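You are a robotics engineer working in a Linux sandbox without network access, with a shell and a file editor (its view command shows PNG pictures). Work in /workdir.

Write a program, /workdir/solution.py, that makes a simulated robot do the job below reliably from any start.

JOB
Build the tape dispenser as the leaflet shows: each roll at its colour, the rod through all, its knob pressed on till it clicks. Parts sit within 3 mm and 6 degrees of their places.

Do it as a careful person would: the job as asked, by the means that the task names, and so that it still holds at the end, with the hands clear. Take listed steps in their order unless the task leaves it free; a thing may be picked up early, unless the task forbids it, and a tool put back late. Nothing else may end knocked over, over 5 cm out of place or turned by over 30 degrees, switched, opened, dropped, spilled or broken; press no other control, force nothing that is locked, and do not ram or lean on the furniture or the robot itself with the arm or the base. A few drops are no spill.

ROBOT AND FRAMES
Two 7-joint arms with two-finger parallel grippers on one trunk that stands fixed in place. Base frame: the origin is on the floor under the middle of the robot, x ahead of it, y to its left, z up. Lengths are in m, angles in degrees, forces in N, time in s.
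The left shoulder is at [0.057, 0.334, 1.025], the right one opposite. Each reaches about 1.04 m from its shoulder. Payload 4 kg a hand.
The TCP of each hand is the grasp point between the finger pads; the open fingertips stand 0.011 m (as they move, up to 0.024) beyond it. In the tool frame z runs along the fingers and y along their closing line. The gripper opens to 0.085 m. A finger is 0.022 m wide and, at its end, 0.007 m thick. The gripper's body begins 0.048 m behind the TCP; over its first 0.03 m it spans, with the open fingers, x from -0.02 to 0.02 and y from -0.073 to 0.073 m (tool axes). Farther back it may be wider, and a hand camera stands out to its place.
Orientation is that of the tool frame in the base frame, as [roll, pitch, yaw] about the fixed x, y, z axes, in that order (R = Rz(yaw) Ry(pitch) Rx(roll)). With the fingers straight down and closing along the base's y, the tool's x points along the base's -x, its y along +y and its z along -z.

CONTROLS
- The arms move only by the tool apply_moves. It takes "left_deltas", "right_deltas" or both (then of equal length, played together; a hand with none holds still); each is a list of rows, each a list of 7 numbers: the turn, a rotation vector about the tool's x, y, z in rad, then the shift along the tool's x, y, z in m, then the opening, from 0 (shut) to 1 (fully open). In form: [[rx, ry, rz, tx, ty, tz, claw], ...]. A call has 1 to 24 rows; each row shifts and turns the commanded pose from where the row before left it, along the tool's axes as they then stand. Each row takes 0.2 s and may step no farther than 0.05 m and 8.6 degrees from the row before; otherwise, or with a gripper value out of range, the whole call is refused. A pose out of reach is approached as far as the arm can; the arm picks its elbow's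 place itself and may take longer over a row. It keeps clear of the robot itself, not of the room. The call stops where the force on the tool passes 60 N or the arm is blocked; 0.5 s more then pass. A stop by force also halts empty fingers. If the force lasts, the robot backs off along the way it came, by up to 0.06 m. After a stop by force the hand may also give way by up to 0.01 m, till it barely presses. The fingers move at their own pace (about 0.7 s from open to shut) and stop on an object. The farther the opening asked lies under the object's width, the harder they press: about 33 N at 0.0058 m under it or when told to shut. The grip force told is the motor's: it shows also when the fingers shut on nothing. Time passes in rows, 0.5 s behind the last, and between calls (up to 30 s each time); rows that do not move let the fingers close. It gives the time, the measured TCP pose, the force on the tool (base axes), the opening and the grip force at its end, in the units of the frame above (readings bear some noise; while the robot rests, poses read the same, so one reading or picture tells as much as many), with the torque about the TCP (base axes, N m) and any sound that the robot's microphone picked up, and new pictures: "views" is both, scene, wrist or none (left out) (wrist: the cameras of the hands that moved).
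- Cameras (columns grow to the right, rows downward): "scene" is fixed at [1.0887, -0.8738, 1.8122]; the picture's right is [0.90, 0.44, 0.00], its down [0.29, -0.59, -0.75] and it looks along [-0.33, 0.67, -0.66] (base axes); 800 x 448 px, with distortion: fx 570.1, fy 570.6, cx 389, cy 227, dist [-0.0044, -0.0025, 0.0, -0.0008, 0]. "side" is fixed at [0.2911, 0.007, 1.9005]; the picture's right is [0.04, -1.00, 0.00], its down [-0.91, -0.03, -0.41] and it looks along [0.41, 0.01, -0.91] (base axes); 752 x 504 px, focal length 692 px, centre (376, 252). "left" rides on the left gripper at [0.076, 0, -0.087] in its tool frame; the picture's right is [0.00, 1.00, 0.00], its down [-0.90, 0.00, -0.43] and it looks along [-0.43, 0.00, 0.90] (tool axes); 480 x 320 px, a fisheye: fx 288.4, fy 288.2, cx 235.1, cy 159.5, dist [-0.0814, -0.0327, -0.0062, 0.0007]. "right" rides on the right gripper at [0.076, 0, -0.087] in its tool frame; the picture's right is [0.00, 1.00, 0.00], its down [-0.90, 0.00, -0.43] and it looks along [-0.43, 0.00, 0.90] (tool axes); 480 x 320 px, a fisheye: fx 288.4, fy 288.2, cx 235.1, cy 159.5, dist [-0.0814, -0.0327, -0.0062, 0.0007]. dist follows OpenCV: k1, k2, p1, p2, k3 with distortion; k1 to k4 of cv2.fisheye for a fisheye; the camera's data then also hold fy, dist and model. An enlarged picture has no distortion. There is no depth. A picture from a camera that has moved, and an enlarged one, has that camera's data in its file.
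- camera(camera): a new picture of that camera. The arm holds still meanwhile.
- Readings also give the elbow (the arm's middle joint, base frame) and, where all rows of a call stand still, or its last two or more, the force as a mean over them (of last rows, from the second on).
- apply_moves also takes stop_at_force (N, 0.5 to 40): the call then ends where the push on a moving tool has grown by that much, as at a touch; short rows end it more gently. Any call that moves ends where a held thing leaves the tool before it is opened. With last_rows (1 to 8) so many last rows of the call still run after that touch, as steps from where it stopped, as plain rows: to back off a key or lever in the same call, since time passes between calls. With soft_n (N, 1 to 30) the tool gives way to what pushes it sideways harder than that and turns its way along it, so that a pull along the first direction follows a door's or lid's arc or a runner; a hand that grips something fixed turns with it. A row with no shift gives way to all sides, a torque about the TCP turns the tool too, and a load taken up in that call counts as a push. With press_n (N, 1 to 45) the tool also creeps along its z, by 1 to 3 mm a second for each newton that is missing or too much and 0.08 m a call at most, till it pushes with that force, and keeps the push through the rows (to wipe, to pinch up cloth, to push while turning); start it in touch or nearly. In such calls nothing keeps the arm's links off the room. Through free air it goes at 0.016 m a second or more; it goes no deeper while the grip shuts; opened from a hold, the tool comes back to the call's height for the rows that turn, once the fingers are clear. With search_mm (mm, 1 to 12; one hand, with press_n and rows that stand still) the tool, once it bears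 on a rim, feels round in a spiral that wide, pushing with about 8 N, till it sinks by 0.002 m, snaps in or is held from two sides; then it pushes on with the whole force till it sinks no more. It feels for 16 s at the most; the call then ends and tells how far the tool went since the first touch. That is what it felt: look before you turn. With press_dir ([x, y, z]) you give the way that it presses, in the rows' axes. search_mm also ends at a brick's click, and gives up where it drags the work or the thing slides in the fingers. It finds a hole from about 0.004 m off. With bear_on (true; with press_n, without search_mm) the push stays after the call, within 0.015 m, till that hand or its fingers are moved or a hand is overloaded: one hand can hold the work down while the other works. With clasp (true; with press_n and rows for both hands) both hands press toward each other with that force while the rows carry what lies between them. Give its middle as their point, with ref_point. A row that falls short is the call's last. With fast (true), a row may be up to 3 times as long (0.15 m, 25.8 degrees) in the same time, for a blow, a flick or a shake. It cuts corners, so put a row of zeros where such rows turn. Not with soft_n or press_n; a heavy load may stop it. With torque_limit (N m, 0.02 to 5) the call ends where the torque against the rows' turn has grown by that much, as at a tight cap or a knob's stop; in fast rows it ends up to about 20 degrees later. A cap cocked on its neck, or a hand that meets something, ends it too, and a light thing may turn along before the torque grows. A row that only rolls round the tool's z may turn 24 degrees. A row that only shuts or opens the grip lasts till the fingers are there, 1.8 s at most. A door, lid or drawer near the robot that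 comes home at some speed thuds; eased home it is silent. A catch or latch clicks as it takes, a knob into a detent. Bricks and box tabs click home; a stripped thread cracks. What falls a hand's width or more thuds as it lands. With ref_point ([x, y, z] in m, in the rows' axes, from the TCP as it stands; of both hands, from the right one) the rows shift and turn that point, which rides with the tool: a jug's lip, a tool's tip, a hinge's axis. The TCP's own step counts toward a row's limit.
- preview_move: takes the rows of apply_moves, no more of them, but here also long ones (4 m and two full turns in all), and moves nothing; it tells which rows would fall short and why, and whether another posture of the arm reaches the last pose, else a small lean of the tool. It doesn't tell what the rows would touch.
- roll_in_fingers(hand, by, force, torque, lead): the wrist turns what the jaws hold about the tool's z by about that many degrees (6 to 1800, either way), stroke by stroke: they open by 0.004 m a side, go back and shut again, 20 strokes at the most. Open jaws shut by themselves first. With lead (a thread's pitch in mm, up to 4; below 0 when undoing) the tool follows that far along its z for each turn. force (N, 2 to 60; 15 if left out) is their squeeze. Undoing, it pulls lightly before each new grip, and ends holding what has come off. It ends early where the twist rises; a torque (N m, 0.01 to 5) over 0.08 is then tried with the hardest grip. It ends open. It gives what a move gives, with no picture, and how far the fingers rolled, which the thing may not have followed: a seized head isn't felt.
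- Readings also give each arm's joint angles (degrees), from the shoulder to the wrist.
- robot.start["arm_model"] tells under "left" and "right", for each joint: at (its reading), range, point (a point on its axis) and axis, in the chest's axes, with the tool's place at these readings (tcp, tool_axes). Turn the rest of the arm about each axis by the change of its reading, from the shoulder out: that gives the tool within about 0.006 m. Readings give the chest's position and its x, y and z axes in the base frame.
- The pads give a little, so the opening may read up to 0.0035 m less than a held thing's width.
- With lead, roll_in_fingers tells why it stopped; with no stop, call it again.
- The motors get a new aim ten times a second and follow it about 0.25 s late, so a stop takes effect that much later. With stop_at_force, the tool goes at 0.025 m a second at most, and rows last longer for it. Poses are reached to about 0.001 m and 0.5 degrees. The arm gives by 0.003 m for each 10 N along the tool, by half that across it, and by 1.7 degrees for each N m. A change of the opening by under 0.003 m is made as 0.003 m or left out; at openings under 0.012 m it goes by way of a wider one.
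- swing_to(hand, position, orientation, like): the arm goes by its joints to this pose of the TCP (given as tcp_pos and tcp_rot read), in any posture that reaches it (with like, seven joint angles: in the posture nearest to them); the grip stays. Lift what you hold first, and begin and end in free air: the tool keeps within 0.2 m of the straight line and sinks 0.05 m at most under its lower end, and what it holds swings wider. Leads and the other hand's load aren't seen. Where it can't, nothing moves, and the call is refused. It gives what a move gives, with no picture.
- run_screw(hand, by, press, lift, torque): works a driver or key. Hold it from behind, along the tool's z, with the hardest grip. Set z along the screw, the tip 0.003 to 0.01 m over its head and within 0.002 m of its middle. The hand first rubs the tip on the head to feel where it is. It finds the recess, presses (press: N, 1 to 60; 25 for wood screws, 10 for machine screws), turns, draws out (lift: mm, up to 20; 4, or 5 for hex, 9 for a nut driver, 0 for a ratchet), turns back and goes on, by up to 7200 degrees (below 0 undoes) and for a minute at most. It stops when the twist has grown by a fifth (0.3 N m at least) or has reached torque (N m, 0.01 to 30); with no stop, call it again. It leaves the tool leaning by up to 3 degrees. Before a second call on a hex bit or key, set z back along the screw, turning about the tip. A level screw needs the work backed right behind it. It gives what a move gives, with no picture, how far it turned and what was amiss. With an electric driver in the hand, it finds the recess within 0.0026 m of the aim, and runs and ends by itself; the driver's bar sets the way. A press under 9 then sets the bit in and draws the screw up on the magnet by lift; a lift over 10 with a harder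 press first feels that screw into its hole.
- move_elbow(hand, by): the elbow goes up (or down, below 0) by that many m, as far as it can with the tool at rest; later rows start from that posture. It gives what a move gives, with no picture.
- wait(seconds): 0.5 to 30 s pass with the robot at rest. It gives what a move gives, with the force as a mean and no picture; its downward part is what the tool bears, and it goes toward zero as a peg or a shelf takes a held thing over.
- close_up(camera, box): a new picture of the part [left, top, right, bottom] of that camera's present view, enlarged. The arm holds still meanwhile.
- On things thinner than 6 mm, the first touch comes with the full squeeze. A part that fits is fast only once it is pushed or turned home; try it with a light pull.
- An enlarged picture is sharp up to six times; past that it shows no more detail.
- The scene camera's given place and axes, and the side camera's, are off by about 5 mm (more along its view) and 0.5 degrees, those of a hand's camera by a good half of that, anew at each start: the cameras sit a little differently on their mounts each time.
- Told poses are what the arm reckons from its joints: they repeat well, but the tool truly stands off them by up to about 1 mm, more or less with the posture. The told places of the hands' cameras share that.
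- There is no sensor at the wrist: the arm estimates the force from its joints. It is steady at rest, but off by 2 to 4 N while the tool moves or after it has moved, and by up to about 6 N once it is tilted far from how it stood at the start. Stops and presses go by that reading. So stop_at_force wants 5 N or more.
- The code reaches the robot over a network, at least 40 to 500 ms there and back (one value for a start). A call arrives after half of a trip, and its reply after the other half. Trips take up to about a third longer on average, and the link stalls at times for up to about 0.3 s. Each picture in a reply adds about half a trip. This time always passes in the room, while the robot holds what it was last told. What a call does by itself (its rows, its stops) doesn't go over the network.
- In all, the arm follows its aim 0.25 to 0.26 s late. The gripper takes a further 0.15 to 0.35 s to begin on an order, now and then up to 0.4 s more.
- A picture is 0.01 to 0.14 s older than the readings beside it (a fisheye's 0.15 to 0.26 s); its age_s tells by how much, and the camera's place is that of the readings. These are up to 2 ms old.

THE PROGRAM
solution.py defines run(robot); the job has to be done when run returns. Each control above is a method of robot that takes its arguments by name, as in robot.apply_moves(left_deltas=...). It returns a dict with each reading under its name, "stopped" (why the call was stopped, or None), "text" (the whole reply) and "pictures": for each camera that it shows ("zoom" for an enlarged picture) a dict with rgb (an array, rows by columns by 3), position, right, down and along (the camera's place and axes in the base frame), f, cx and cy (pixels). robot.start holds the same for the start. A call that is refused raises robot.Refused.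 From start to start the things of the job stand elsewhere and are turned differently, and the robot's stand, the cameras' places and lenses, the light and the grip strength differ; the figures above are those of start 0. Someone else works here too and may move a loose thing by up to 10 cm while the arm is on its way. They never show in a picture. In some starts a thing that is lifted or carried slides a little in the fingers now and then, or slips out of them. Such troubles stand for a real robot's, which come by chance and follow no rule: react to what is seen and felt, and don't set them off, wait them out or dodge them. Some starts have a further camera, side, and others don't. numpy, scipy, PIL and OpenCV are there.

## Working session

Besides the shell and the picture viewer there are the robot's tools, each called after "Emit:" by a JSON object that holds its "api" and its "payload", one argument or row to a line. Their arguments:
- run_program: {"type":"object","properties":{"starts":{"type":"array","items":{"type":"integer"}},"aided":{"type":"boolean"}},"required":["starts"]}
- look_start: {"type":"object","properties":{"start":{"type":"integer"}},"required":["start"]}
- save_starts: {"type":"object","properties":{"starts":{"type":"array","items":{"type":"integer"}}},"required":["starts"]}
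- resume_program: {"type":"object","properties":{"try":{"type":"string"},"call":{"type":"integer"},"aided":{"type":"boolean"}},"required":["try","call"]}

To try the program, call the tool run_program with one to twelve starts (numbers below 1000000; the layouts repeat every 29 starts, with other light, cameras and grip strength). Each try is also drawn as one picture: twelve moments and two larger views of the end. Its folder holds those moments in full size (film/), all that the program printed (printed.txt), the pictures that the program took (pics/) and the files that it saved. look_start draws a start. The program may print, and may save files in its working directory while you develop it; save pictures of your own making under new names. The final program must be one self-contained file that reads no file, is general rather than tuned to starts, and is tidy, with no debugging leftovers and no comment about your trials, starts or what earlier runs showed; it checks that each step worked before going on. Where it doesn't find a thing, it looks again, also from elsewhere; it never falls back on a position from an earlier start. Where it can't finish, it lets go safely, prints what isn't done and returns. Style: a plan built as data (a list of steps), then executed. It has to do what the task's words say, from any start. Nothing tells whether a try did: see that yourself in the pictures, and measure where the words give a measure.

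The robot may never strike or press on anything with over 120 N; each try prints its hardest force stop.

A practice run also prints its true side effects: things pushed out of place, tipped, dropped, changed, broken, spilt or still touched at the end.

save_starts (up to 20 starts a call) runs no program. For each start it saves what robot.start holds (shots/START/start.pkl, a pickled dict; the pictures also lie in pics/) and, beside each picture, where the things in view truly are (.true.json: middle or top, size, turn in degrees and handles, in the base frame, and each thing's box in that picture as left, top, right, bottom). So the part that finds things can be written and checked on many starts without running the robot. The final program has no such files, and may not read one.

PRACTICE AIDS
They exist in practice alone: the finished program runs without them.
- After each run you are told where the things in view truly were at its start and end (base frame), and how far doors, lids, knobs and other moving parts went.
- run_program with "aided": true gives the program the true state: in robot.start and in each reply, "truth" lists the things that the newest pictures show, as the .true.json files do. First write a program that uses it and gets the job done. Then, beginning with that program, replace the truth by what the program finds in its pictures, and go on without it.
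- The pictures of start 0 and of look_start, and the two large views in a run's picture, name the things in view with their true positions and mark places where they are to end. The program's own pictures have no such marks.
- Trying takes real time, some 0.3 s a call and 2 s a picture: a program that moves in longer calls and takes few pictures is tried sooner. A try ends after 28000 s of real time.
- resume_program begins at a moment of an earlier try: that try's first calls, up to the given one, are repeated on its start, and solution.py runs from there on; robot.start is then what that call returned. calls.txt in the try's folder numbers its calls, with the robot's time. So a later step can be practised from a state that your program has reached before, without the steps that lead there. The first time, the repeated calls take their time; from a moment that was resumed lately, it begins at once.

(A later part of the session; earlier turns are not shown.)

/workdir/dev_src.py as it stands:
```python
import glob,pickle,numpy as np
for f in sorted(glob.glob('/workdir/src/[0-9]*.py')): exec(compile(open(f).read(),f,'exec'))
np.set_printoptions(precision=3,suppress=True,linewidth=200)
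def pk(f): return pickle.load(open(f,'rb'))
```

```bash
cd /workdir && cat src/70_job.py
```

```text
# ---------------------------------------------------------------- the job

@dataclass
class Choice:
    """A way to take a part: by which of its frames, with which grasp, and where that frame ends in the base's."""
    frame: np.ndarray
    grasp: Grasp
    place: np.ndarray = None


class Job:
    def __init__(self, robot):
        self.robot = robot
        self.left, self.right = self.hands = Hand(robot, "left"), Hand(robot, "right")
        self.scene = Scene(*self.hands)

    # ---- choosing grasps

    def endings(self, hand, part, place, run_up):
        """The grasps with which the hand can build the part in: each with its cost and its way of lying there."""
        def effort(place, grasp):
            return max(hand.effort(shift(z=z) @ self.scene.base.frame @ place @ move @ grasp.tool)
                       for move in (np.eye(4), shift(y=run_up)) for z in (0, 0.07))

        places = likenesses(part, place) if part.kind in ("rod", "knob") else [place]
        ends = [(grasp, min(places, key=lambda place: effort(place, grasp))) for grasp in GRASPS[part.kind]]
        return [(grasp.cost + effort(end, grasp), grasp, end) for grasp, end in ends if effort(end, grasp) < np.inf]

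    def feasible(self, hand, part, options):
        """Of the costed choices, those that the hand can reach without touching anything else, easiest first."""
        obstacles = self.scene.stands + self.scene.things(part)
        tools = [choice.frame @ choice.grasp.tool for _, choice in options]
        costs = [cost + max(hand.effort(tool), hand.effort(shift(z=0.07) @ tool)) for (cost, _), tool in zip(options, tools)]
        for index in np.argsort(costs):
            tool, choice = tools[index], options[index][1]
            if (costs[index] < np.inf and clearance(tool, choice.grasp, obstacles, way_out(tool)) > 0.001
                    and hand.reaches(tool)):
                yield choice

    def direct_choice(self, hand, part, place, run_up):
        options = [(cost, Choice(frame, grasp, end)) for cost, grasp, end in self.endings(hand, part, place, run_up)
                   for frame in likenesses(part, part.frame)]
        return next(self.feasible(hand, part, options), None)

    def edge_choice(self, hand, part, place, run_up):
        """A grasp across the edges of a fallen part from which the other hand can take it over."""
        options = [(grasp.cost, Choice(part.frame, grasp)) for grasp in edge_grasps(part)]
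        endings = self.endings(self.scene.other(hand), part, place, run_up)
        return next((choice for choice in self.feasible(hand, part, options)
                     if self.meeting(hand, part, choice.grasp.tool, choice.grasp.width, endings)), None)

    def interim_choice(self, hand, part, *_):
        """A grasp by which the rod or the knob can be laid back on its stand, however it lies."""
        options = [(grasp.cost, Choice(levelled(part.frame) @ turn("y", spin), grasp)) for grasp in REGRIPS[part.kind]
                   if self.laying_back(hand, part, grasp) is not None for spin in range(0, 360, 15)]
        return next(self.feasible(hand, part, options), None)

    def laying_back(self, hand, part, grasp):
        """The tool's pose at which the part, held so, lies on its stand; or None."""
        options = [(yaw / 100, Choice(frame, grasp)) for yaw in ((0, 180) if part.kind == "knob" else (0,))
                   for frame in likenesses(part, part.rest @ turn("z", yaw))[::3]]
        return next((choice.frame @ grasp.tool for choice in self.feasible(hand, part, options)), None)

    def meeting(self, giver, part, tool, width, endings):
        """Where to hold the part out, and the other hand's choice, its frame given in the part's; or None."""
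        taker = self.scene.other(giver)
        position = (0.6, np.clip(self.scene.base.frame[1, 3], -0.08, 0.08), TABLE + 0.17)
        spins = [turn("y", spin) for spin in (range(0, 360, 30) if part.round else [0])]
        options = []
        for (cost, grasp, end), spin, flip, forward in itertools.product(endings, spins, (0, 180), (10, 30)):
            choice = Choice(spin @ turn("z", flip), grasp, end)
            tools = {giver: tool, taker: choice.frame @ grasp.tool}
            if tools[giver][:3, 2] @ tools[taker][:3, 2] < 0.2:
                frame = meeting_frame(tools[self.left], tools[self.right], position, forward)
                options.append((cost + sum(hand.effort(frame @ tools[hand]) for hand in tools), frame, choice))
        for cost, frame, choice in sorted(options, key=lambda option: option[0])[:40]:
            second = frame @ choice.frame @ choice.grasp.tool
            if (cost < np.inf and clearance(second, choice.grasp, gripper_at(frame @ tool, width), -second[:3, 2]) > 0.003
                    and giver.reaches(frame @ tool) and taker.reaches(second)):
                return frame, choice
        return None

    # ---- getting a part into a hand

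    def pick_up(self, hand, part, choice, chooser):
        """Takes the part, watching it on the way in, and lifts it clear; gives the choice that it was taken by."""
        scene = self.scene
        scene.make_room(hand)
        turning = np.array([part is not scene.rod, 1, 1])       # the rod's pitch does not show from behind its head
        freedom = (0.002, 2 * turning) if has_tumbled(part) else ((0.004, 0.004, 0.001), (1, 1, 3) * turning)
        for _ in range(4):
            if choice is None:
                raise Trouble(f"the {part} needs another kind of grip")
            part.frame, tool = choice.frame, choice.frame @ choice.grasp.tool
            hand.opening = choice.grasp.opening
            hand.go(shift(*0.055 * way_out(tool)) @ tool)
            if not scene.track(hand, part, *freedom, 0.008):
                break
            distance, angle = gap(part.frame, choice.frame)
            if distance < 0.01 and angle < 8:
                seen, tool = part.frame, part.frame @ choice.grasp.tool
                hand.move(shift(*0.045 * way_out(tool)) @ tool)
                if not (hand.feel(tool, 0.02, 7) and scene.track(hand, part, 0.002, 2 * turning, 0.004)):
                    break
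                if gap(part.frame, seen)[0] < 0.003:
                    for neighbour in scene.parts:
                        neighbour.doubtful |= leans_on(neighbour, part)
                    hand.take(part, choice.grasp)
                    depth = scene.rod_depth() if part is scene.rod else 0
                    hand.move(shift(*(-depth * part.frame[:3, 1] if depth else 0.025 * way_out(tool))) @ tool, 0.015)
                    hand.rise()
                    return choice
            choice = chooser()
        part.doubtful = True
        raise Trouble(f"the {part} is not where it was")

    def hand_over(self, giver, place, run_up):
        """Passes the load to the other hand, which takes it by its faces; gives that hand's choice."""
        scene, part, taker = self.scene, giver.load, self.scene.other(giver)
        scene.track_load(giver)
        meeting = self.meeting(giver, part, inv(giver.held), giver.width, self.endings(taker, part, place, run_up))
        if meeting is None:
            raise Trouble(f"the {part} cannot be handed over")
        frame, choice = meeting
        giver.go(frame @ inv(giver.held))
        scene.track_load(giver)
        taker.opening = choice.grasp.opening
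        for back in (0.09, 0.05):
            taker.move(part.frame @ choice.frame @ choice.grasp.tool @ shift(z=-back))
            if not scene.track(taker, part, 0.002, 2):
                raise Trouble(f"the {taker.name} hand does not see the {part} that is held out to it")
            giver.held = inv(giver.tcp) @ part.frame
        if not taker.feel(part.frame @ choice.frame @ choice.grasp.tool, 0.01):
            taker.move(taker.aim @ shift(z=-0.06), 0.02)
            raise Trouble("the hands got in each other's way")
        taker.take(part, choice.grasp)
        taker.taken_at = shift(*frame[:2, 3], TABLE + part.height - 0.004) @ choice.grasp.tool
        giver.release(0.013)
        giver.move(giver.aim @ shift(z=-0.08), 0.02)
        scene.make_room(taker)
        return choice

    def fetch(self, hands, parts, place, run_up=0.0):
        """Gets the easiest of the parts into one of the hands; gives that hand and where the part's frame is to end."""
        scene = self.scene
        for part in [scene.base, *parts]:
            if part.doubtful:
                scene.find(part)
        parts = sorted(parts, key=lambda part: (not scene.on_base(part), has_tumbled(part), gap(part.frame, scene.base.frame)[0]))
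        ways = [self.direct_choice, self.interim_choice if parts[0].kind in REGRIPS else self.edge_choice]
        for way, part, hand in itertools.product(ways, parts, hands):
            chooser = functools.partial(way, hand, part, place, run_up)
            choice = chooser()
            if choice is None:
                continue
            choice = self.pick_up(hand, part, choice, chooser)
            if way == self.direct_choice:
                return hand, choice.place
            if way == self.edge_choice:
                return scene.other(hand), self.hand_over(hand, place, run_up).place
            hand.taken_at = self.laying_back(hand, part, choice.grasp)
            raise Trouble(f"the {part} has to go back on its stand for a new grip")
        parts[0].doubtful = True
        if parts[0].kind not in REGRIPS:
            self.drag(parts[0])
        raise Trouble(f"the {parts[0]} cannot be gripped where it lies")

    def drag(self, part):
        """Presses the fingertips on a fallen part and draws it to where it has more room."""
        scene, hand, way = self.scene, self.scene.nearer_hand(part), self.scene.way_into_open(part)
        top = shift(*part.frame[:2, 3], part.corners()[:, 2].max() + 0.003)
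        options = [(0, Choice(top, grasp_at((0, 0, pad_dip(angle)), lean(angle) @ turn("z", yaw), 0.034, 0.034)))
                   for angle in (0, 15, 30) for yaw in (0, 45, -45, 90, -90)]
        for choice in itertools.islice(self.feasible(hand, part, options), 1):
            tool, hand.opening = top @ choice.grasp.tool, choice.grasp.opening
            scene.make_room(hand)
            hand.go(tool)
            hand.move(shift(z=0.005) @ tool, 0.02)
            if not hand.feel(shift(z=-0.015) @ tool):
                hand.play(hand.rows(shift(*way) @ hand.aim, 0.004), press_n=8, press_dir=(-tool[2, :3]).tolist())
                hand.aim, part.frame = hand.tcp.copy(), shift(*way) @ part.frame

    def put_back(self, hand):
        """Sets the load down where it was taken."""
        part = hand.load
        hand.go(hand.taken_at)
        hand.feel(hand.taken_at, 0.02)
        hand.release()
        part.doubtful = True

    def recover(self):
        """Leaves both hands empty and clear of everything."""
        for hand in self.hands:
            for action in (lambda: hand.load and self.put_back(hand), hand.rise):
                try:
                    action()
                except (Trouble, self.robot.Refused) as trouble:
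                    print(f"While clearing the {hand.name} hand: {trouble}")

    # ---- the steps

    def look_around(self):
        for hand in self.hands:
            hand.opening = OPEN
            hand.swing(hand.home)
            hand.calibrate()
        self.scene = Scene(*self.hands)
        self.scene.survey()

    def see_base(self, hand, view):
        """Checks the base's pose once view() has placed the hand, and looks for the base if it has been moved."""
        for _ in range(3):
            view()
            if self.scene.track_base(hand):
                return
            self.scene.find(self.scene.base)
        raise Trouble("the base cannot be made out")

    def watch_base(self, point=(0, 0.03, 0)):
        self.see_base(self.left, lambda: self.left.face(apply(self.scene.base.frame, point), Scene.OVERHEAD))

    def lower_in(self, hand, place, seat):
        """Lowers the load to the place, lets go, and checks that it has settled on its seat."""
        scene, part, grasp = self.scene, hand.load, hand.grasp
        for _ in range(3):
            self.see_base(hand, lambda: hand.go(scene.base.frame @ place @ shift(x=-0.09) @ grasp.tool))
            scene.track_load(hand)
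            tool = scene.base.frame @ place @ inv(hand.held)
            if part.kind == "roll":
                tool[2, 3] = (scene.base.frame @ place @ grasp.tool)[2, 3]
            hand.go(tool)
            hand.move(hand.above(tool, TABLE + (PARTITION_TOP if part.kind == "roll" else BASE_SIZE[2]) + 0.008), 0.02)
            if hand.feel(tool) or hand.tcp[2, 3] - tool[2, 3] < (0.006 if part.kind == "partition" else 0.01):
                break
        else:
            raise Trouble(f"the {part} does not go in")
        hand.release(0.008 if part.kind == "partition" else 0.006)
        self.settle(hand, part, seat)

    def offset(self, hand, part, seat):
        """How far the part is seen to be from its seat: along the rod and in all (m), and its tilt (degrees)."""
        scene, target = self.scene, self.scene.base.frame @ seat
        part.frame, loose = target, part is scene.knob
        freedom = (0.001, 0.002, 0.001 + 0.001 * loose), (2 + 3 * loose) * (part is not scene.rod)
        if not (scene.track(hand, part, *freedom, 0.005) or scene.examine(hand, part, target, tumbled=True)):
            scene.find(part)
        frames = [levelled(part.frame)] if part.kind in BACKINGS else likenesses(part, part.frame)
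        return abs(apply(inv(target), part.frame[:3, 3])[1]), *min(gap(frame, target) for frame in frames)

    def settle(self, hand, part, seat):
        """Checks that the part sits on its seat; a roll that stands to one side is pinched into the middle."""
        for pinches in range(3):
            hand.rise()
            hand.grip(0.06)
            along, distance, angle = self.offset(hand, part, seat)
            if along < (0.0017 + 0.0004 * pinches if part.kind == "roll" else 0.003) and distance < 0.004 and angle < 5:
                part.frame, part.place = self.scene.base.frame @ seat, seat
                return
            if part.kind != "roll" or distance > 0.008 or pinches == 2:
                raise Trouble(f"the {part} does not sit in its place")
            hand = self.pinch(part, shift(z=ROLL_RELEASE - ROLL_SEAT) @ seat)

    def pinch(self, roll, place):
        """Shuts and opens the fingers on the top of a roll; gives the hand that did it."""
        options = [(cost, hand, grasp) for hand in self.hands for cost, grasp, _ in self.endings(hand, roll, place, 0)]
        _, hand, grasp = min(options, key=lambda option: option[0])
        tool, hand.opening = self.scene.base.frame @ place @ grasp.tool, grasp.opening
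        self.scene.make_room(hand)
        hand.go(tool)
        hand.move(shift(z=0.015) @ tool)
        hand.feel(tool)
        hand.grip(0)
        hand.release(0.006)
        return hand

    def seat_partition(self, slot):
        seat = shift(0, SLOTS[slot], PARTITION_SEAT)
        loose = [part for part in self.scene.partitions if part.place is None]
        self.lower_in(*self.fetch(self.hands, loose, shift(z=-0.0005) @ seat), seat)

    def seat_roll(self, cradle):
        roll = self.scene.rolls[self.scene.marks[cradle]]
        self.lower_in(*self.fetch(self.hands[::-1], [roll], shift(0, CRADLES[cradle], ROLL_RELEASE)),
                      shift(0, CRADLES[cradle], ROLL_SEAT))

    def sight(self, hand, side, obstacles):
        """The base's frame as the hand sees the outermost partition and its hole from that side."""
        base, pieces = self.scene.base.frame, end_face(side)
        picture = hand.look(apply(base, pieces[1].solid.vertices), 4)
        fit = fit_pose([picture], pieces, base, (0.002, 0.0004, 0.0015, 0, 0, 0), obstacles, (0.004, 0.002, 0.001, 0.0006))
        if fit.share < 0.3:
            raise Trouble("the hole for the rod is not to be seen")
        return fit.frame

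    def aim_rod(self, start):
        """Brings the rod's tip before the first hole; gives the base's frame as seen from there."""
        hand, rod, base = self.right, self.scene.rod, self.scene.base.frame
        hand.move(base @ start @ inv(hand.held), 0.02)
        for _ in range(3):
            tip = box((0.03, 0.07, 0.04), (0, ROD_TIP - 0.02, 0))
            pictures = [hand.look(solid.vertices) for solid in (rod.solids()[0], tip.at(rod.frame))]
            fit = fit_pose(pictures, rod_part(STEEL_ON_WOOD).pieces, rod.frame, (0.0004, 0.002, 0.003, 0, 0, 0.7),
                           reaches=(0.008, 0.004, 0.002, 0.001))
            pitch = rod_pitch(pictures[1], fit.frame)
            if fit.share < 0.3 or pitch is None:
                break
            rod.frame = fit.frame @ turn("x", pitch)
            hand.held, base = inv(hand.tcp) @ rod.frame, self.sight(hand, -1, rod.solids())
            miss = np.linalg.norm(apply(base @ start, (0, ROD_TIP, 0)) - apply(rod.frame, (0, ROD_TIP, 0)))
            hand.move(base @ start @ inv(hand.held))
            if miss < 0.003:
                return base
        raise Trouble("the rod's tip cannot be brought before the hole")

    def thread_rod(self):
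        scene, hand, rod = self.scene, self.right, self.scene.rod
        travel = ROD_TIP - HEAD_HALF
        run_up = shift(y=-travel - 0.016)
        _, place = self.fetch([hand], [rod], shift(0, ROD_HOME - 0.0005, HOLE_HEIGHT), run_up[1, 3])
        hand.go(scene.base.frame @ place @ run_up @ inv(hand.held))
        self.left.opening = OPEN
        for _ in range(3):
            self.watch_base()
            hand.go(scene.base.frame @ place @ run_up @ inv(hand.held))
            base, before = self.aim_rod(place @ run_up), scene.base.frame
            for depth in [PITCH * i + 0.01 for i in range(len(SLOTS))] + [travel]:
                free = hand.feel(base @ place @ shift(y=depth - travel) @ inv(hand.held))
                if not (scene.track_base(self.left) and free and gap(scene.base.frame, before)[0] < 0.004):
                    break
            else:
                hand.release(0.012)
                rod.place, rod.pieces[1].look = shift(0, ROD_HOME, ROD_REST), None
                scene.move_base(scene.base.frame)
                hand.move(shift(*-0.02 * base[:3, 1]) @ hand.aim)
                return
            hand.move(base @ place @ run_up @ inv(hand.held), 0.01)
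        raise Trouble("the rod does not pass through the holes")

    def back(self, hand, part):
        """Sets the hand's shut fingers just behind the rod's head or the knob."""
        stop = min((frame @ BACKINGS[part.kind] for frame in likenesses(part, part.frame)), key=hand.effort)
        behind = shift(*0.015 * hand.side * part.frame[:3, 1]) @ stop
        if gap(hand.aim, stop)[0] > 0.025:
            hand.go(behind)
            hand.move(behind, 0.02)
        hand.grip(0)
        hand.move(stop, 0.005)

    def both(self, along, count, **options):
        """Moves the left and the right hand so far along the rod; tells whether a click was heard."""
        axis = self.scene.base.frame[:3, 1]
        left, right = (hand.rows(shift(*way * axis) @ hand.aim, count=count) + hand.still()
                       for hand, way in zip(self.hands, along))
        reply = self.robot.apply_moves(left_deltas=left, right_deltas=right, **options)
        for hand in self.hands:
            hand.read(reply)
            hand.aim = hand.tcp.copy()
        return "snap" in str(reply.get("heard"))

    def offer_knob(self):
        """Pushes the knob over the rod's tip as far as its catch."""
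        scene, hand, knob = self.scene, self.left, self.scene.knob
        run_up, seat = shift(y=KNOB_DEPTH + 0.016), shift(0, ROD_HOME + KNOB_ON_ROD, ROD_REST)
        _, place = self.fetch([hand], [knob], seat, run_up[1, 3])
        self.watch_base((-0.03, 0.06, 0))
        self.right.opening = 0
        self.back(self.right, scene.rod)
        hand.go(scene.base.frame @ place @ run_up @ inv(hand.held))
        for x, z in KNOB_TRIES:
            hand.move(scene.base.frame @ place @ run_up @ inv(hand.held), 0.02)
            scene.track_load(hand)
            base = self.sight(hand, 1, scene.rod.solids() + knob.solids()) @ shift(x, 0, z)
            hand.move(base @ place @ shift(y=KNOB_DEPTH + 0.005) @ inv(hand.held), 0.005)
            hand.feel(base @ place @ shift(y=-0.003) @ inv(hand.held), 0.002, 6)
            short = apply(inv(base @ place), knob.frame[:3, 3])[1]
            if short < 0.004:
                hand.release(0.011)
                hand.move(shift(*0.024 * base[:3, 1]) @ hand.aim, 0.005)
                return self.check_knob(shift(y=short) @ seat)
        raise Trouble("the knob does not go onto the rod")

    def check_knob(self, place):
        knob = self.scene.knob
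        knob.place = None
        if self.offset(self.left, knob, place)[1] > 0.007:
            raise Trouble("the knob has come off the rod")
        knob.frame, knob.place = self.scene.base.frame @ place, place

    def press_knob(self):
        """Presses knob and rod together between both hands, harder and harder, till it clicks."""
        scene, knob = self.scene, self.scene.knob
        if knob.place is None:
            self.offer_knob()
        self.back(self.right, scene.rod)
        self.back(self.left, knob)
        clicked = any(self.both((0, 0), 7, clasp=True, press_n=force) for force in (6, 12, 18, 24, 32, 39, 45))
        for way in (0.0015, -0.003) if clicked else ():       # leaves the rod in the middle of its play
            self.both((way, way), 4, clasp=True, press_n=6)
        self.both((0.04, -0.04), 8)
        if not clicked:
            self.left.grip(0.04)
            self.check_knob(knob.place)
            raise Trouble("the knob did not click")
        scene.rod.place, knob.place = (shift(0, ROD_HOME - 0.001 + y, ROD_REST) for y in (0, KNOB_ON_ROD))

    def check_all(self):
        scene = self.scene
        for part in [scene.rod, *(scene.rolls[colour] for colour in scene.marks[::-1]), scene.knob]:
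            hand = self.left if part is not scene.rod else self.right
            scene.make_room(hand)
            hand.opening = 0.06
            self.see_base(hand, lambda: hand.face(part.frame[:3, 3], Scene.OVERHEAD))
            self.settle(hand, part, part.place)

    def withdraw(self):
        for hand in self.hands:
            hand.go(hand.aside)
```

```bash
cd /workdir && cat lgs.sh lg.sh exp11.py; grep -n "SAY\|STEP" runs/025_start23/log.txt | cut -c1-160
```

```text
#!/bin/bash
# lgs.sh RUN PATTERN N : N log lines from the first match
grep -m1 -A$3 -E "$2" runs/$1/log.txt | sed 's/  */ /g; s/\[ /[/g; s/-0\. /0 /g; s/\([ []\)0\. /\10 /g; s/ tilt / t/; s/ F \[[^]]*\]//; s/the force on the tool changed by as much as was asked.*/TOUCH/; s/; the commanded.*//' | cut -c1-${W:-170}
#!/bin/bash
# lg.sh RUN FROM TO [m]: log between call numbers; m includes moves
awk -v a=$2 -v b=$3 -v m=$4 '{if(match($0,/#[0-9]+/)) n=substr($0,RSTART+1,RLENGTH-1)+0; if(n>=a&&n<=b&&(m!=""||$0!~/^    #/||$0~/stopped|heard/)) print}' runs/$1/log.txt | sed 's/  */ /g; s/\[ /[/g; s/-0\. /0 /g; s/\([ []\)0\. /\10 /g; s/ tilt / t/; s/ q \[[^]]*\]//; s/the force on the tool changed by as much as was asked.*/TOUCH/; s/; the commanded.*//' | cut -c1-${W:-150}

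RNG=np.random.default_rng()
WHEN={'partition':set(RNG.choice(6,2,replace=False)),'roll':set(RNG.choice(5,2,replace=False)),'rod':{0},'knob':{0}}
COUNT={k:0 for k in WHEN};SEEN=set();LAST=[None];DRAG={'partition','roll'};HALF=[RNG.integers(0,5)]
_pick=Job.pick_up
def pick_up(self,hand,part,choice,chooser):
    c=_pick(self,hand,part,choice,chooser)
    if id(part) not in SEEN:
        SEEN.add(id(part));n=COUNT[part.kind];COUNT[part.kind]+=1
        if n in WHEN[part.kind] and c.place is not None:
            LAST[0]=part;goal=self.scene.base.frame@c.place@shift(-0.09*(part.kind in('partition','roll')),{'rod':-.21,'knob':.03}.get(part.kind,0),0)@c.grasp.tool
            f=RNG.uniform(0,1);T=pose(hand.aim[:3,3]+f*(goal[:3,3]-hand.aim[:3,3])*(1,1,0),hand.aim[:3,:3])
            hand.move(hand.above(T));hand.release(0.02);part.doubtful=True;raise Trouble(f'test drop {f:.1f}')
    return c
Job.pick_up=pick_up
_fetch=Job.fetch
def fetch(self,hands,parts,*a):
    return _fetch(self,hands,[LAST[0]] if LAST[0] in parts else parts,*a)
Job.fetch=fetch
_edge=Job.edge_choice
def edge_choice(self,hand,part,*a):
    return None if part.kind in DRAG and abs(part.frame[2,1])>0.9 else _edge(self,hand,part,*a)
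Job.edge_choice=edge_choice
_drag=Job.drag
def drag(self,part):
    DRAG.discard(part.kind);log('DRAG',part,part.frame[:3,3]*1e3,self.scene.way_into_open(part)*1e3);_drag(self,part)
Job.drag=drag
_tb=Scene.track_base
def track_base(self,hand):
    r=self.right
    if r.load is self.rod and HALF[0] is not None and self.rod_depth()>PITCH*HALF[0]+0.005:
        n=HALF[0];HALF[0]=None;r.release(0.02);self.rod.doubtful=True;raise Trouble(f'test drop in hole {n}')
    return _tb(self,hand)
Scene.track_base=track_base
_c2=carry_out;BASE_AT=int(RNG.integers(1,14))
def carry_out(job,step):
    if step is PLAN[BASE_AT]:
        a=RNG.uniform(0,6.28);job.scene.move_base(shift(0.03*np.cos(a),0.07*np.sin(a))@job.scene.base.frame@turn('z',RNG.uniform(-15,15)));print('test: base belief moved at',step.name)
    return _c2(job,step)
1:STEP #0 find the parts
50:STEP #39 partition into slot 1
72:SAY test: base belief moved at partition into slot 2
73:STEP #58 partition into slot 2
84:SAY partition into slot 2: test drop 0.7
143:SAY partition into slot 2: the right hand did not get where it was sent
147:SAY While clearing the right hand: the right hand did not get where it was sent
151:SAY partition into slot 2: the partition is not where it was
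155:SAY While clearing the right hand: the right hand did not get where it was sent
224:SAY partition into slot 2: the partition cannot be gripped where it lies
378:STEP #289 partition into slot 3
389:SAY partition into slot 3: test drop 0.1
430:STEP #332 partition into slot 4
451:STEP #350 partition into slot 5
472:STEP #368 partition into slot 6
494:STEP #387 roll onto mark 1
501:SAY roll onto mark 1: the white roll is not where it was
521:SAY roll onto mark 1: the white roll is not where it was
542:SAY roll onto mark 1: the white roll is not where it was
562:SAY roll onto mark 1: the white roll is not where it was
583:SAY roll onto mark 1: the white roll is not where it was
603:SAY roll onto mark 1: the white roll is not where it was
624:SAY roll onto mark 1: the white roll is not where it was
643:SAY roll onto mark 1: the white roll is not where it was
646:SAY Not done: roll onto mark 1; roll onto mark 2; roll onto mark 3; roll onto mark 4; roll onto mark 5; rod through all; knob onto the rod; knob pressed til
```

```bash
cd /workdir && sed -n 494,525p runs/025_start23/log.txt | sed 's/  */ /g' | cut -c1-200; echo; sed -n 128,160p runs/025_start23/log.txt | sed 's/  */ /g' | cut -c1-260; cat t_v.py
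```

```text
STEP #387 roll onto mark 1
 #388 t728.9 apply l p [ 480.4 460.8 1029.8] F [-0.1, -0.5, -1.9] w 0.0603 q [-10 4 16 111 -17 44 36]
 #389 t732.2 apply r p [ 735.8 -241.6 867.7] F [1.1, 0.6, -2.8] w 0.0357 q [ -8 45 -20 86 16 23 2]
 #390 f163 v[140] pick_up roll 1.00/1.00/128 d [-1.5 -0.7 1.1 0. 0. -1.7] err [0.5 0. 1.1] yaw 0.2 tilt 3
 #391 t734.0 apply r p [ 734.5 -242.3 859.1] F [-1.0, 0.1, 0.7] w 0.0357 q [ -6 45 -18 87 16 21 0]
 #392 t736.7 feel r p [ 734.4 -242.2 813.1] F [0.0, -0.4, 0.9] w 0.0357 q [ -5 49 -16 88 17 15 0]
 #393 f164 v[141] pick_up roll 0.61/0.13/79 d [ 0.1 0.1 -1.2 0.2 -0. 0.5] err [ 0.5 0.1 -0.1] yaw 0.7 tilt 3
SAY roll onto mark 1: the white roll is not where it was
 state 6
 #394 t738.8 apply r p [ 734.6 -242. 848.5] F [0.8, 0.2, 0.5] w 0.0357 q [ -6 46 -18 87 16 20 0]
 #395 t740.7 apply r p [ 667.8 -241.7 933.3] F [-0.8, -0.2, -1.2] w 0.0357 q [ 7 32 -5 90 13 34 -20]
 #396 search v[142] white roll 1.7s 0.58 [ 743 -241 770 173 26 -27] err [ 0.8 -0.5 -2.5] y| 0.54 [ 739 -240 798 3 -22 17] err [-2.8 -0.2 26.3] y|
 #397 t744.2 apply r p [ 670.1 -241.7 921.3] F [-1.7, 0.3, -1.2] w 0.0357 q [ 7 33 -4 92 13 31 -21]
 #399 t746.6 apply r p [ 684.5 -112.6 852.9] F [-0.6, 0.4, 0.3] w 0.0357 q [ 23 45 0 82 17 33 -36]
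 #401 t749.0 apply r p [ 671.7 -241.4 849.3] F [-1.0, 0.3, -0.3] w 0.0357 q [ 14 38 4 103 21 9 -31]
 #403 t751.5 apply r p [ 684.6 -372.4 853.5] F [-0.9, 1.1, -0.5] w 0.0357 q [-15 41 -16 91 19 26 -11]
 #405 t754.2 apply r p [ 736.6 -242.1 876.5] F [1.6, 1.5, 0.5] w 0.0357 q [ 5 62 -7 35 6 83 -9]
 #406 search v[143, 144, 145, 146, 147] white roll 5.8s 0.45 [ 744 -240 777 177 26 -5] err [1.7 0.2 4.8] yaw | 0.29 [ 739 -232 781 40 -168 -47] err [-2.9 7.6 8.8] y|
 #406 f165 v[143, 144, 145, 146, 147] best_fit roll 0.61/0.43/863 d [-1.1 -0. 4.6 -0. -0. -0.4] err [ 0.4 -0.1 0.2] yaw 0.3 tilt 3
 #406 f166 v[143, 144, 145, 146, 147] best_fit roll 0.61/0.43/864 d [ 1.2 -11.5 3.2 30.9 0. 8.2] err [ 0.4 -0.1 0.2] yaw 0.3 tilt 3
 #406 f167 v[143, 144, 145, 146, 147] best_fit roll 0.61/0.43/867 d [-1.1 -0.5 -2.5 0.5 0. -0.1] err [ 0.4 -0.1 0.2] yaw 0.3 tilt 3
 #406 f168 v[143, 144, 145, 146, 147] best_fit roll 0.61/0.43/867 d [ 1.4 -0. 2.3 0.3 -0. 0.4] err [ 0.4 -0.2 0.3] yaw 0.3 tilt 3
 #407 t764.5 apply r p [ 734.8 -242.1 868.3] F [-0.7, 0.3, -1.4] w 0.0357 q [ -5 44 -16 86 12 22 4]
 #408 f169 v[148] pick_up roll 1.00/1.00/128 d [ 0.4 0.1 0.6 0.2 -0. -0.1] err [0.8 0.1 0.8] yaw 0.3 tilt 3
 #409 t766.4 apply r p [ 734.6 -243.1 859. ] F [-0.3, 1.6, -1.2] w 0.0357 q [ -5 45 -16 86 12 21 4]
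 #410 t769.1 feel r p [ 735. -242.6 813.1] F [0.3, 1.2, 0.2] w 0.0357 q [ -4 49 -14 88 13 15 3]
 #411 f170 v[149] pick_up roll 0.57/0.13/73 d [-0.7 -0.2 -0.8 0. -0. 0.5] err [ 0.2 -0.2 0.1] yaw 0.7 tilt 3
SAY roll onto mark 1: the white roll is not where it was
 state 7
 #412 t771.1 apply r p [ 735.6 -242.5 848.6] F [-1.1, -0.1, -1.4] w 0.0357 q [ -4 46 -15 87 12 20 4]
 #413 t773.0 apply r p [ 667.6 -241.3 933. ] F [-0.5, 1.5, -2.9] w 0.0357 q [ 9 32 -2 91 9 34 -17]
 #414 search v[150] white roll 1.6s 0.58 [ 743 -240 770 -114 -18 -122] err [ 0.6 -0.4 -2.3] y| 0.50 [ 737 -241 806 155 24 -68] err [-4.6 -0.9 33.6] y|

 #103 t186.7 apply l p [ 480. 460.2 1029.6] F [1.2, -2.1, -0.4] w 0.0828 q [-41 5 -18 110 -12 43 31]
 #104 t189.5 apply r p [597.1 37.1 899. ] F [-0.9, 1.4, 1.2] w 0.006 q [ 22 46 -4 70 -22 54 -14]
 #105 t192.1 apply r p [589.2 59. 878. ] F [0.0, -0.7, -0.2] w 0.006 q [ 51 40 16 90 1 22 -23]
 #106 f40 v[38] track_base base 0.04/0.01/18 d [ 3.9 -6.1 0.1 0. 0. 0.4] err [-17.5 -47.4 0.3] yaw 11.3 tilt 0
 #107 t196.6 apply r p [ 479.1 -459.6 1030.2] F [0.1, 2.3, 0.0] w 0.006 q [ -6 4 20 111 -17 43 35]
 #108 t200.3 apply l p [628.3 41.5 928.8] F [0.3, 0.0, -0.4] w 0.0828 q [ 26 37 -12 82 31 44 -54]
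 #109 search v[39] base 0.5s 0.75 [ 722 85 740 0 0 -171] err [1.2 0.8 0. ] yaw | 0.58 [ 726 56 740 0 0 -172] err [ 5.2 -27.9 0. |
 #110 t202.8 apply l p [654.6 85. 900.8] F [-0.8, -1.0, -0.3] w 0.0828 q [ 21 39 -11 85 32 38 -51]
 #111 search v[40] base 0.5s 0.79 [ 722 85 740 0 0 -172] err [0.6 1.2 0. ] yaw | 0.57 [730 82 740 0 0 3] err [ 9.2 -2.2 0. ] y|
 #111 f41 v[40] best_fit base 0.93/0.88/276 d [-0.3 -1.1 0.4 0. 0. -0.1] err [0.5 0.1 0.4] yaw -0.2 tilt 0
 #111 f42 v[40] best_fit base 0.93/0.88/276 d [-8.6 2.7 0.4 0. 0. 5. ] err [0.5 0.1 0.4] yaw -0.2 tilt 0
 #111 f43 v[40] best_fit base 0.41/0.15/122 d [-0.6 -0.8 0.9 0. 0. -0.7] err [-2.6 21.7 0.9] yaw -0.3 tilt 0
 #111 f44 v[40] best_fit base 0.93/0.88/276 d [-0.8 -0.6 0.4 0. 0. -1. ] err [0.5 0.1 0.4] yaw -0.2 tilt 0
 #112 t208.1 apply r p [589.6 3.8 909.7] F [0.2, 0.3, -0.5] w 0.006 q [ 51 36 18 92 9 29 -39]
 #113 t209.7 apply r p [589.6 3.7 909.7] F [0.2, 0.3, -0.5] w 0.006 q [ 51 36 18 92 9 29 -39]
SAY partition into slot 2: the right hand did not get where it was sent
 state 2
 #114 t210.6 apply r p [589.6 3.8 909.7] F [0.3, 0.3, -0.5] w 0.006 q [ 51 36 18 92 9 29 -39]
 #115 t211.5 apply r p [589.6 3.8 909.7] F [0.4, 0.2, -0.5] w 0.006 q [ 51 36 18 92 9 29 -39]
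SAY While clearing the right hand: the right hand did not get where it was sent
 #116 t215.5 apply r p [ 480.2 -459.4 1030.6] F [-0.3, 0.4, 0.9] w 0.006 q [ -7 4 19 111 -17 43 36]
 #117 t217.6 apply l p [593.8 4.1 966. ] F [-0.5, 0.8, 0.0] w 0.0243 q [ 30 38 -14 72 26 61 -57]
 #118 f45 v[41] pick_up partition 0.00/0.00/0 d [0. 0. 0. 0. 0. 0.] err [-113.6 -165.4 108.2] yaw -1.9 tilt 0
SAY partition into slot 2: the partition is not where it was
 state 3
 #119 t221.2 apply r p [578.2 -39.3 905.4] F [-5.4, -25.8, 9.7] w 0.006 q [ 49 32 19 103 10 18 -47]
 #120 t222.1 apply r p [578. -38.9 904.9] F [-5.2, -26.4, 11.2] w 0.006 q [ 49 32 19 103 10 18 -47]
SAY While clearing the right hand: the right hand did not get where it was sent
 #121 t225.8 apply l p [ 480.1 460.2 1030.2] F [-0.6, -0.9, -0.2] w 0.0243 q [-33 5 -9 111 -14 42 32]
 #122 t227.6 apply r p [512. -16.9 925.6] F [1.3, -0.6, -1.6] w 0.006 q [ 60 32 21 94 13 44 -49]
 #123 t229.0 apply r p [511.3 -37.7 933.7] F [0.0, 1.3, -0.8] w 0.006 q [ 57 26 21 101 11 35 -48]
 #124 search v[42] partition 1.6s 0.93 [531 -39 780 2 88 2] err [ 16.4 -1.2 -11| 0.90 [531 -39 811 0 -91 0] err [ 16.3 -1. -87.2|
 #125 t232.6 apply r p [458.8 -40.6 932.5] F [1.3, 0.9, -0.1] w 0.006 q [ 66 22 25 110 16 32 -57]
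import sys
from dev_draw import *
run=sys.argv[1];cols=int(sys.argv[2]);ims=[];lab=[]
for n in map(int,sys.argv[3:]):
    d=lf(run,n)
    for p in d['pictures']:
        ims.append(draw(p,pieces_for(d),d['frame'],d['obs'],img=raw(p)));lab.append(f'f{n} v{p.n}')
sheet(ims,cols,labels=lab);small(1400)
```

```bash
cd /workdir && python t_v.py 025_start23 2 163 164 && cat dev_draw.py | head -60
```

```text
from dev_src import *
def draw(picture,pieces,frame,obstacles=(),reach=0.001,up=1,img=None,gain=128):
    if img is None:
        img=np.clip(picture.rgb*gain,0,255).astype(np.uint8)[...,::-1].copy()
        if up!=1: img=cv2.resize(img,None,fx=up,fy=up,interpolation=cv2.INTER_CUBIC)
    m=edge_matches(picture,pieces,frame,reach,obstacles)
    if m:
        pts,n,e,v=m;px=picture.project(apply(frame,pts));d=e-(px*n).sum(1);sc=picture.pixels_per_metre(frame[:3,3])
        for p,dd,vv in zip(px,d,v):
            c=(0,0,255) if not vv else (0,255,0) if abs(dd)<max(0.0005*sc,1.2) else (255,0,255)
            cv2.circle(img,tuple(int(round(x*16)) for x in (p+.5)*up-.5),16,c,-1,cv2.LINE_AA,4)
    return img
def sheet(ims,cols,name='tmp/a.png',labels=None):
    h=max(i.shape[0] for i in ims); w=max(i.shape[1] for i in ims)
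    ims=[cv2.copyMakeBorder(i,0,h-i.shape[0],0,w-i.shape[1],0) for i in ims]
    if labels:
        for i,l in zip(ims,labels): cv2.putText(i,str(l),(3,14),0,0.5,(0,255,255),1)
    while len(ims)%cols: ims.append(np.zeros((h,w,3),np.uint8))
    cv2.imwrite('/workdir/'+name,np.vstack([np.hstack(ims[i:i+cols]) for i in range(0,len(ims),cols)]))
def vec(T): return np.r_[T[:3,3]*1e3,np.degrees(Rotation.from_matrix(T[:3,:3]).as_rotvec())]
def lv(run,n):
    d=pk(f'/workdir/runs/{run}/v{n:03d}.pkl');p=Picture.__new__(Picture);p.__dict__.update(d);p.rgb=cv2.imdecode(d['rgb'],1).astype(np.float32)/np.float32(d['white']);p.fingers=grip_solids(p);return p
def raw(p): return np.clip(p.rgb*np.float32(p.white),0,255).astype(np.uint8)[...,::-1].copy()
def tframe(t):
    n=t['name']
    if n=='steel rod': return upright(t['centre'],t['yaw']-180)@shift(0,-0.097,0)
    if n=='rod knob': return upright(t['centre'],t['yaw'])
    if n=='dispenser base' or 'tray' in n: return upright((*t['centre'][:2],0.74),t['yaw']+90)
    return upright(t['centre'],(t['yaw']+180)%180-90)
def lvw(run,n,w):
    p=lv(run,n);p.rgb=p.rgb*np.float32(p.white)/np.float32(w);p.white=w;return p
def whites(run): return {h:table_white(raw(lv(run,n))[...,::-1]) for h,n in(('left',3),('right',6))}
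def grip_solids(p): return gripper_at(p.tcp,p.width)[:6]
def lf(run,n):
    d=pk(f'/workdir/runs/{run}/f{n:03d}.pkl');d['pictures']=[lv(run,k) for k in d['pics']]
    for p,f in zip(d['pictures'],d['fingers']):
        if not f: p.fingers=[]
    d['obs']=[Solid(v.astype(float),p.astype(float),v) for v,p in d['obstacles']];return d
def small(w=1200,gain=1.0,name='/workdir/tmp/a.png'):
    i=cv2.imread(name);k=min(1,w/i.shape[1]);cv2.imwrite(name,cv2.convertScaleAbs(cv2.resize(i,None,fx=k,fy=k,interpolation=cv2.INTER_AREA),alpha=gain))
def pieces_for(d,run=None):
    k=d['kind']
    if k=='dispenser base': return base_pieces(list(COLOURS))
    if k=='partition': return partition_part().pieces
    if k=='rod knob': return knob_part().pieces
    if k=='steel rod': return rod_part(STEEL_ON_WOOD if 'aim' in d['by'] else white_look).pieces
    if k=='sight': return end_face(-1 if 'aim' in d['by'] else 1)
    if k=='satin roll':
        c=d['pictures'][0].colours(apply(d['frame'],lathe((-.003,.0275),(.003,.0275)).vertices)[:]);t=np.median(chroma(c),axis=0)
        return roll_part(min(COLOURS,key=lambda k:np.linalg.norm(t-COLOURS[k]))).pieces
```

View /workdir/tmp/a.png

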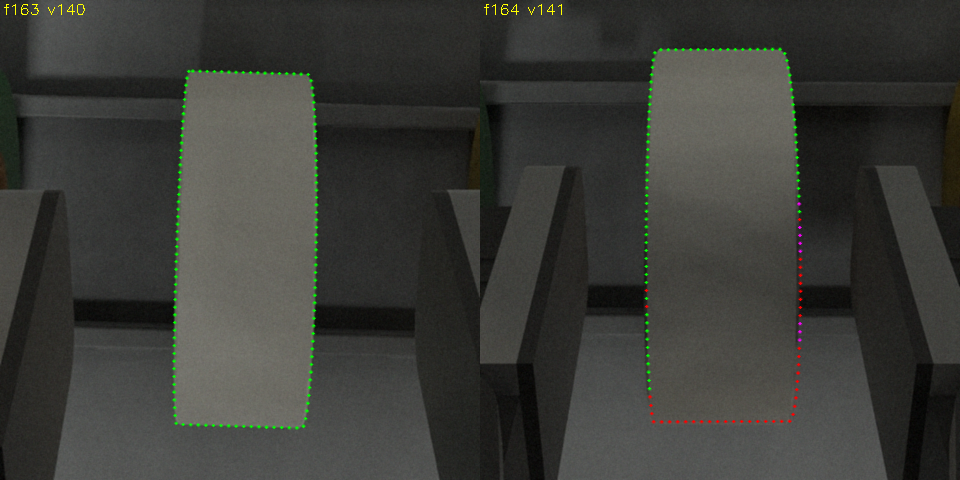

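```bash
cd /workdir && grep -n "SAY\|STEP\|DRAG" runs/025_start20/log.txt | cut -c1-140 | tail -22; W=190 ./lgs.sh 025_start20 "STEP.*rod through" 75
```

```text
125:STEP #100 partition into slot 4
147:STEP #119 partition into slot 5
158:SAY partition into slot 5: test drop 0.5
196:STEP #159 partition into slot 6
207:SAY partition into slot 6: test drop 1.0
247:STEP #201 roll onto mark 1
259:SAY roll onto mark 1: test drop 0.1
295:STEP #243 roll onto mark 2
316:STEP #261 roll onto mark 3
338:STEP #280 roll onto mark 4
349:SAY roll onto mark 4: test drop 0.1
401:STEP #334 roll onto mark 5
423:STEP #353 rod through all
435:SAY rod through all: test drop 0.6
461:SAY rod through all: the rod is not where it was
494:SAY rod through all: the fingers did not close on the rod as they should
527:SAY rod through all: the fingers did not close on the rod as they should
564:SAY rod through all: the fingers did not close on the rod as they should
617:SAY rod through all: the rod is not where it was
670:SAY rod through all: the rod is not where it was
719:SAY rod through all: the rod is not where it was
722:SAY Not done: rod through all; knob onto the rod; knob pressed till it clicks; last look at rod, rolls and knob; hands clear
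STEP #353 rod through all
 #354 t614.9 apply r p [680. -136.2 851.6] w 0.0363 q [4 56 -23 58 11 65 -58]
 #355 t617.8 apply r p [637.2 -308.3 850.3] w 0.0363 q [-27 52 -26 76 -12 58 -70]
 #356 f134 v[113] pick_up rod 0.83/0.47/90 d [0.1 1. -0.4 0 0 -0.2] err [0.2 0.7 0.1] yaw -0.2 t90
 #357 t619.7 apply r p [638.4 -307.4 817.9] w 0.0363 q [-26 55 -25 76 -12 54 -68]
 #358 t622.5 feel r p [642.7 -307.3 772.8] w 0.0363 q [-26 60 -26 76 -11 50 -67]
 #359 f135 v[114] pick_up rod 0.84/0.58/66 d [-0.1 1.6 -0.1 0 0 0. ] err [0 2.3 0 ] yaw -0.2 t90
 #360 t624.2 apply r p [642.7 -307.3 772.9] w 0.0215 q [-26 60 -26 76 -11 50 -67]
 #361 t625.9 apply r p [639.8 -307.3 797.5] w 0.0215 q [-26 57 -26 76 -11 52 -68]
 #362 t627.8 apply r p [639.9 -307.7 851.3] w 0.0215 q [-26 53 -26 75 -12 58 -70]
 #363 t629.7 apply r p [702.4 -256.5 852.1] w 0.0215 q [-18 59 -25 60 -11 63 -77]
 #364 t632.0 apply r p [702.4 -256.4 851.9] w 0.0416 q [-18 59 -25 60 -11 63 -77]
SAY rod through all: test drop 0.6
 state 5
 #365 t635.0 apply r p [667.4 -247.6 892.6] w 0.0416 q [-10 43 -24 78 9 50 -55]
 #366 t637.7 apply r p [631.8 -238.3 932.5] w 0.0416 q [-5 30 -24 97 32 35 -38]
 #367 search v[115] rod 3.1s 0.61 [705 -241 753 3 -87 3] err [0.3 -0.8 -2.6] y| 0.60 [702 -240 776 -1 109 10] err [-5.7 -1.3 31.5] y|
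 #368 t643.0 apply r p [632.5 -143.9 905.1] w 0.0416 q [12 34 -17 95 37 33 -52]
 #370 t645.5 apply r p [647.7 -13.6 848.4] w 0.0416 q [26 48 -15 78 38 41 -61]
 #372 t647.9 apply r p [633.9 -143.7 848.3] w 0.0416 q [26 38 2 104 52 14 -72]
 #374 t650.4 apply r p [648.1 -273.8 848.4] w 0.0416 q [-8 40 -23 99 42 26 -42]
 #376 t653.1 apply r p [719.3 -143.7 857.8] w 0.0416 q [11 64 -18 35 16 82 -21]
 #377 search v[116, 117, 118, 119, 120] rod 11.6s 0.55 [704 -242 757 1 -90 4] err [0.6 -2.2 -2.4] y|
 #377 f136 v[116, 117, 118, 119, 120] best_fit rod 0.91/0.76/171 d [0 0.7 -2.4 0 0 0.4] err [-0.1 -1.6 1.5] yaw -1.2 t90
 #377 f137 v[116, 117, 118, 119, 120] best_fit rod 0.52/0.00/73 d [-0.3 -1.5 -2.3 0 0 -8.2] err [12. -194. -7.7] yaw -1.6 t90
 #377 f138 v[116, 117, 118, 119, 120] best_fit rod 0.51/0.00/71 d [-0.1 -1.6 -2.2 0 0 -0.8] err [10.6 -194. -7.7] yaw -2.4 t90
 #377 f139 v[116, 117, 118, 119, 120] best_fit rod 0.92/0.76/172 d [0.1 0.7 -2.4 0 0 -7.9] err [-0.1 -1.5 1.5] yaw -1.2 t90
 #377 f140 v[116, 117, 118, 119, 120] best_fit rod 0.90/0.68/173 d [-0.6 -0.2 2.2 0 0 0.2] err [-0.5 -1.3 4.2] yaw -1.1 t90
 #377 f141 v[116, 117, 118, 119, 120] best_fit rod 0.65/0.37/86 d [-0.7 1.6 4.5 0 0. 5. ] err [-91.1 -98.1 10.7] yaw 84.9 t90
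 #377 f142 v[116, 117, 118, 119, 120] best_fit rod 0.51/0.00/71 d [0.5 -0.4 1.8 0 0 -1.3] err [10.3 -194.2 -5.9] yaw -2.6 t90
 #377 f143 v[116, 117, 118, 119, 120] best_fit rod 0.47/0.00/80 d [0.7 -1.1 3.5 0 0 4.9] err [102.6 -98.6 -4.2] yaw 84.8 t90
 #377 f144 v[116, 117, 118, 119, 120] best_fit rod 0.90/0.71/172 d [-0.1 0.3 0.5 0 0. 0.1] err [-0.4 -1.3 3.1] yaw -1.2 t90
 #378 t671.3 apply r p [709.4 -147.9 854.2] w 0.0195 q [12 62 -11 40 8 79 -61]
 #379 t674.0 apply r p [698.4 -152.4 850.2] w 0.0195 q [13 58 -5 48 2 73 -102]
 #380 f145 v[121] pick_up rod 0.53/0.35/56 d [-0.1 0.2 0.4 0 0 -0.8] err [0.9 -1. 3.5] yaw -2.0 t90
 #381 t675.9 apply r p [699.1 -152.3 825.4] w 0.0195 q [13 60 -5 49 2 70 -102]
 #382 t678.6 feel r p [698.8 -152. 780. ] w 0.0195 q [13 63 -4 51 2 65 -102]
 #383 f146 v[122] pick_up rod 0.40/0.27/43 d [-0.4 -0.3 -5.6 0 0 0.2] err [0 -1.1 -2.1] yaw -1.7 t90
SAY rod through all: the rod is not where it was
 state 6
 #384 t680.9 apply r p [698.9 -152. 849.9] w 0.0195 q [13 58 -4 48 1 73 -102]
 #385 t683.7 apply r p [666.5 -196.5 891.3] w 0.0195 q [8 42 -11 76 13 50 -67]
 #386 t686.4 apply r p [632.8 -240.7 933. ] w 0.0195 q [-3 30 -20 97 28 34 -34]
 #387 search v[123] rod 2.9s 0.60 [704 -241 753 3 -88 3] err [-0.1 -1.2 -2.6] y| 0.57 [700 -241 788 3 2 5] err [-6.8 -1.3 36.8] y|
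 #388 t691.6 apply r p [632.3 -143.5 905.6] w 0.0195 q [15 34 -13 95 33 33 -49]
 #390 t694.0 apply r p [647.7 -14.6 850.1] w 0.0195 q [28 47 -11 78 34 40 -58]
 #392 t696.5 apply r p [633.5 -143.4 849.9] w 0.0195 q [27 37 5 104 45 13 -66]
 #394 t698.9 apply r p [647.3 -274.4 850.2] w 0.0195 q [-7 39 -21 99 38 26 -39]
 #396 t701.7 apply r p [718.8 -143.8 858.6] w 0.0195 q [12 64 -15 36 14 81 -20]
 #397 search v[124, 125, 126, 127, 128] rod 12.7s 0.55 [704 -242 757 -4 91 2] err [0.4 -2. -1.1] y| 0.46 [705 -241 758 -8 0 114] err [-81.8 -137.7 -|
 #397 f147 v[124, 125, 126, 127, 128] best_fit rod 0.92/0.77/175 d [0 0.7 -2.5 0 0. 0.3] err [-0.1 -1.2 1.6] yaw -1.3 t90
 #397 f148 v[124, 125, 126, 127, 128] best_fit rod 0.39/0.04/71 d [0.1 0.7 -2.4 0 0 1. ] err [42.7 -8. 1.4] yaw -26.8 t90
 #397 f149 v[124, 125, 126, 127, 128] best_fit rod 0.51/0.00/72 d [-0.1 -1.3 -3.2 0 0 1.2] err [14.1 -193.7 -8.1] yaw -0.4 t90
 #397 f150 v[124, 125, 126, 127, 128] best_fit rod 0.50/0.00/70 d [0.9 -1.3 -2.5 0 0 19.5] err [0.5 -193.7 -7. ] yaw -8.2 t90
 #397 f151 v[124, 125, 126, 127, 128] best_fit rod 0.54/0.01/78 d [0.1 0.1 -0.3 0 0. -8.9] err [-87.1 -123.6 5.7] yaw -79.8 t90
 #397 f152 v[124, 125, 126, 127, 128] best_fit rod 0.53/0.00/73 d [0.1 -1.3 -2.5 0 0 -15.5] err [19.6 -192.7 -7.3] yaw 3.2 t90
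 #397 f153 v[124, 125, 126, 127, 128] best_fit rod 0.44/0.00/81 d [-0.3 -0.8 -0.5 0 0 -14.6] err [101.3 -82.4 6. ] yaw -85.5 t90
 #397 f154 v[124, 125, 126, 127, 128] best_fit rod 0.51/0.03/96 d [-0.2 0.2 -3.1 0 0 -16.4] err [-6. -1.9 0.8] yaw 2.3 t90
 #397 f155 v[124, 125, 126, 127, 128] best_fit rod 0.90/0.63/174 d [0.1 0 1.3 0 0 0.3] err [-0.4 -1.5 3.7] yaw -1.1 t90
 #397 f156 v[124, 125, 126, 127, 128] best_fit rod 0.66/0.31/84 d [0 0.4 4.3 0 0 -3. ] err [-90.6 -98.9 10.5] yaw 85.5 t90
 #397 f157 v[124, 125, 126, 127, 128] best_fit rod 0.50/0.00/71 d [-0.3 -0.7 0.8 0 0 1.4] err [14.7 -193.8 -6.5] yaw 0.0 t90
 #397 f158 v[124, 125, 126, 127, 128] best_fit rod 0.48/0.00/82 d [0 -0.4 4.2 0 0 -0.8] err [102.6 -93.4 -3.1] yaw 87.8 t90
 #397 f159 v[124, 125, 126, 127, 128] best_fit rod 0.90/0.72/172 d [0 -0.1 -0.2 0 0 0.1] err [-0.2 -1.4 2.8] yaw -1.2 t90
 #398 t722.0 apply r p [708.2 -147.7 855.2] w 0.0195 q [13 61 -8 42 6 78 -60]
 #399 t724.7 apply r p [698.2 -152.4 849.9] w 0.0195 q [14 58 0 48 -3 74 -100]
 #400 f160 v[129] pick_up rod 0.52/0.32/55 d [-0.1 0.3 0.2 0 0 -0.1] err [-0.3 -1.1 3. ] yaw -1.3 t90
 #401 t726.7 apply r p [698. -152. 825.4] w 0.0195 q [14 60 0 49 -3 71 -100]
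 #402 t729.4 feel r p [698.1 -151.9 780.3] w 0.0195 q [14 63 0 52 -3 66 -99]
 #403 f161 v[130] pick_up rod 0.43/0.31/50 d [0.1 0.1 -0.4 0 0 -0.7] err [0.9 -1. 2.5] yaw -1.9 t90
 #404 t731.3 apply r p [699.2 -151.7 783.8] w 0.0 q [14 62 0 51 -3 66 -99]
 #405 t732.6 apply r p [698.5 -151.6 782.5] w 0.0201 q [14 62 0 52 -3 66 -99]
SAY rod through all: the fingers did not close on the rod as they should
 state 7
 #406 t734.5 apply r p [698.5 -151.8 850.1] w 0.0201 q [15 58 1 48 -3 73 -100]
 #407 t737.3 apply r p [665.8 -196.3 891. ] w 0.0201 q [10 42 -8 76 11 50 -65]
 #408 t740.0 apply r p [632.7 -240. 932.3] w 0.0201 q [1 29 -16 97 24 33 -31]
```

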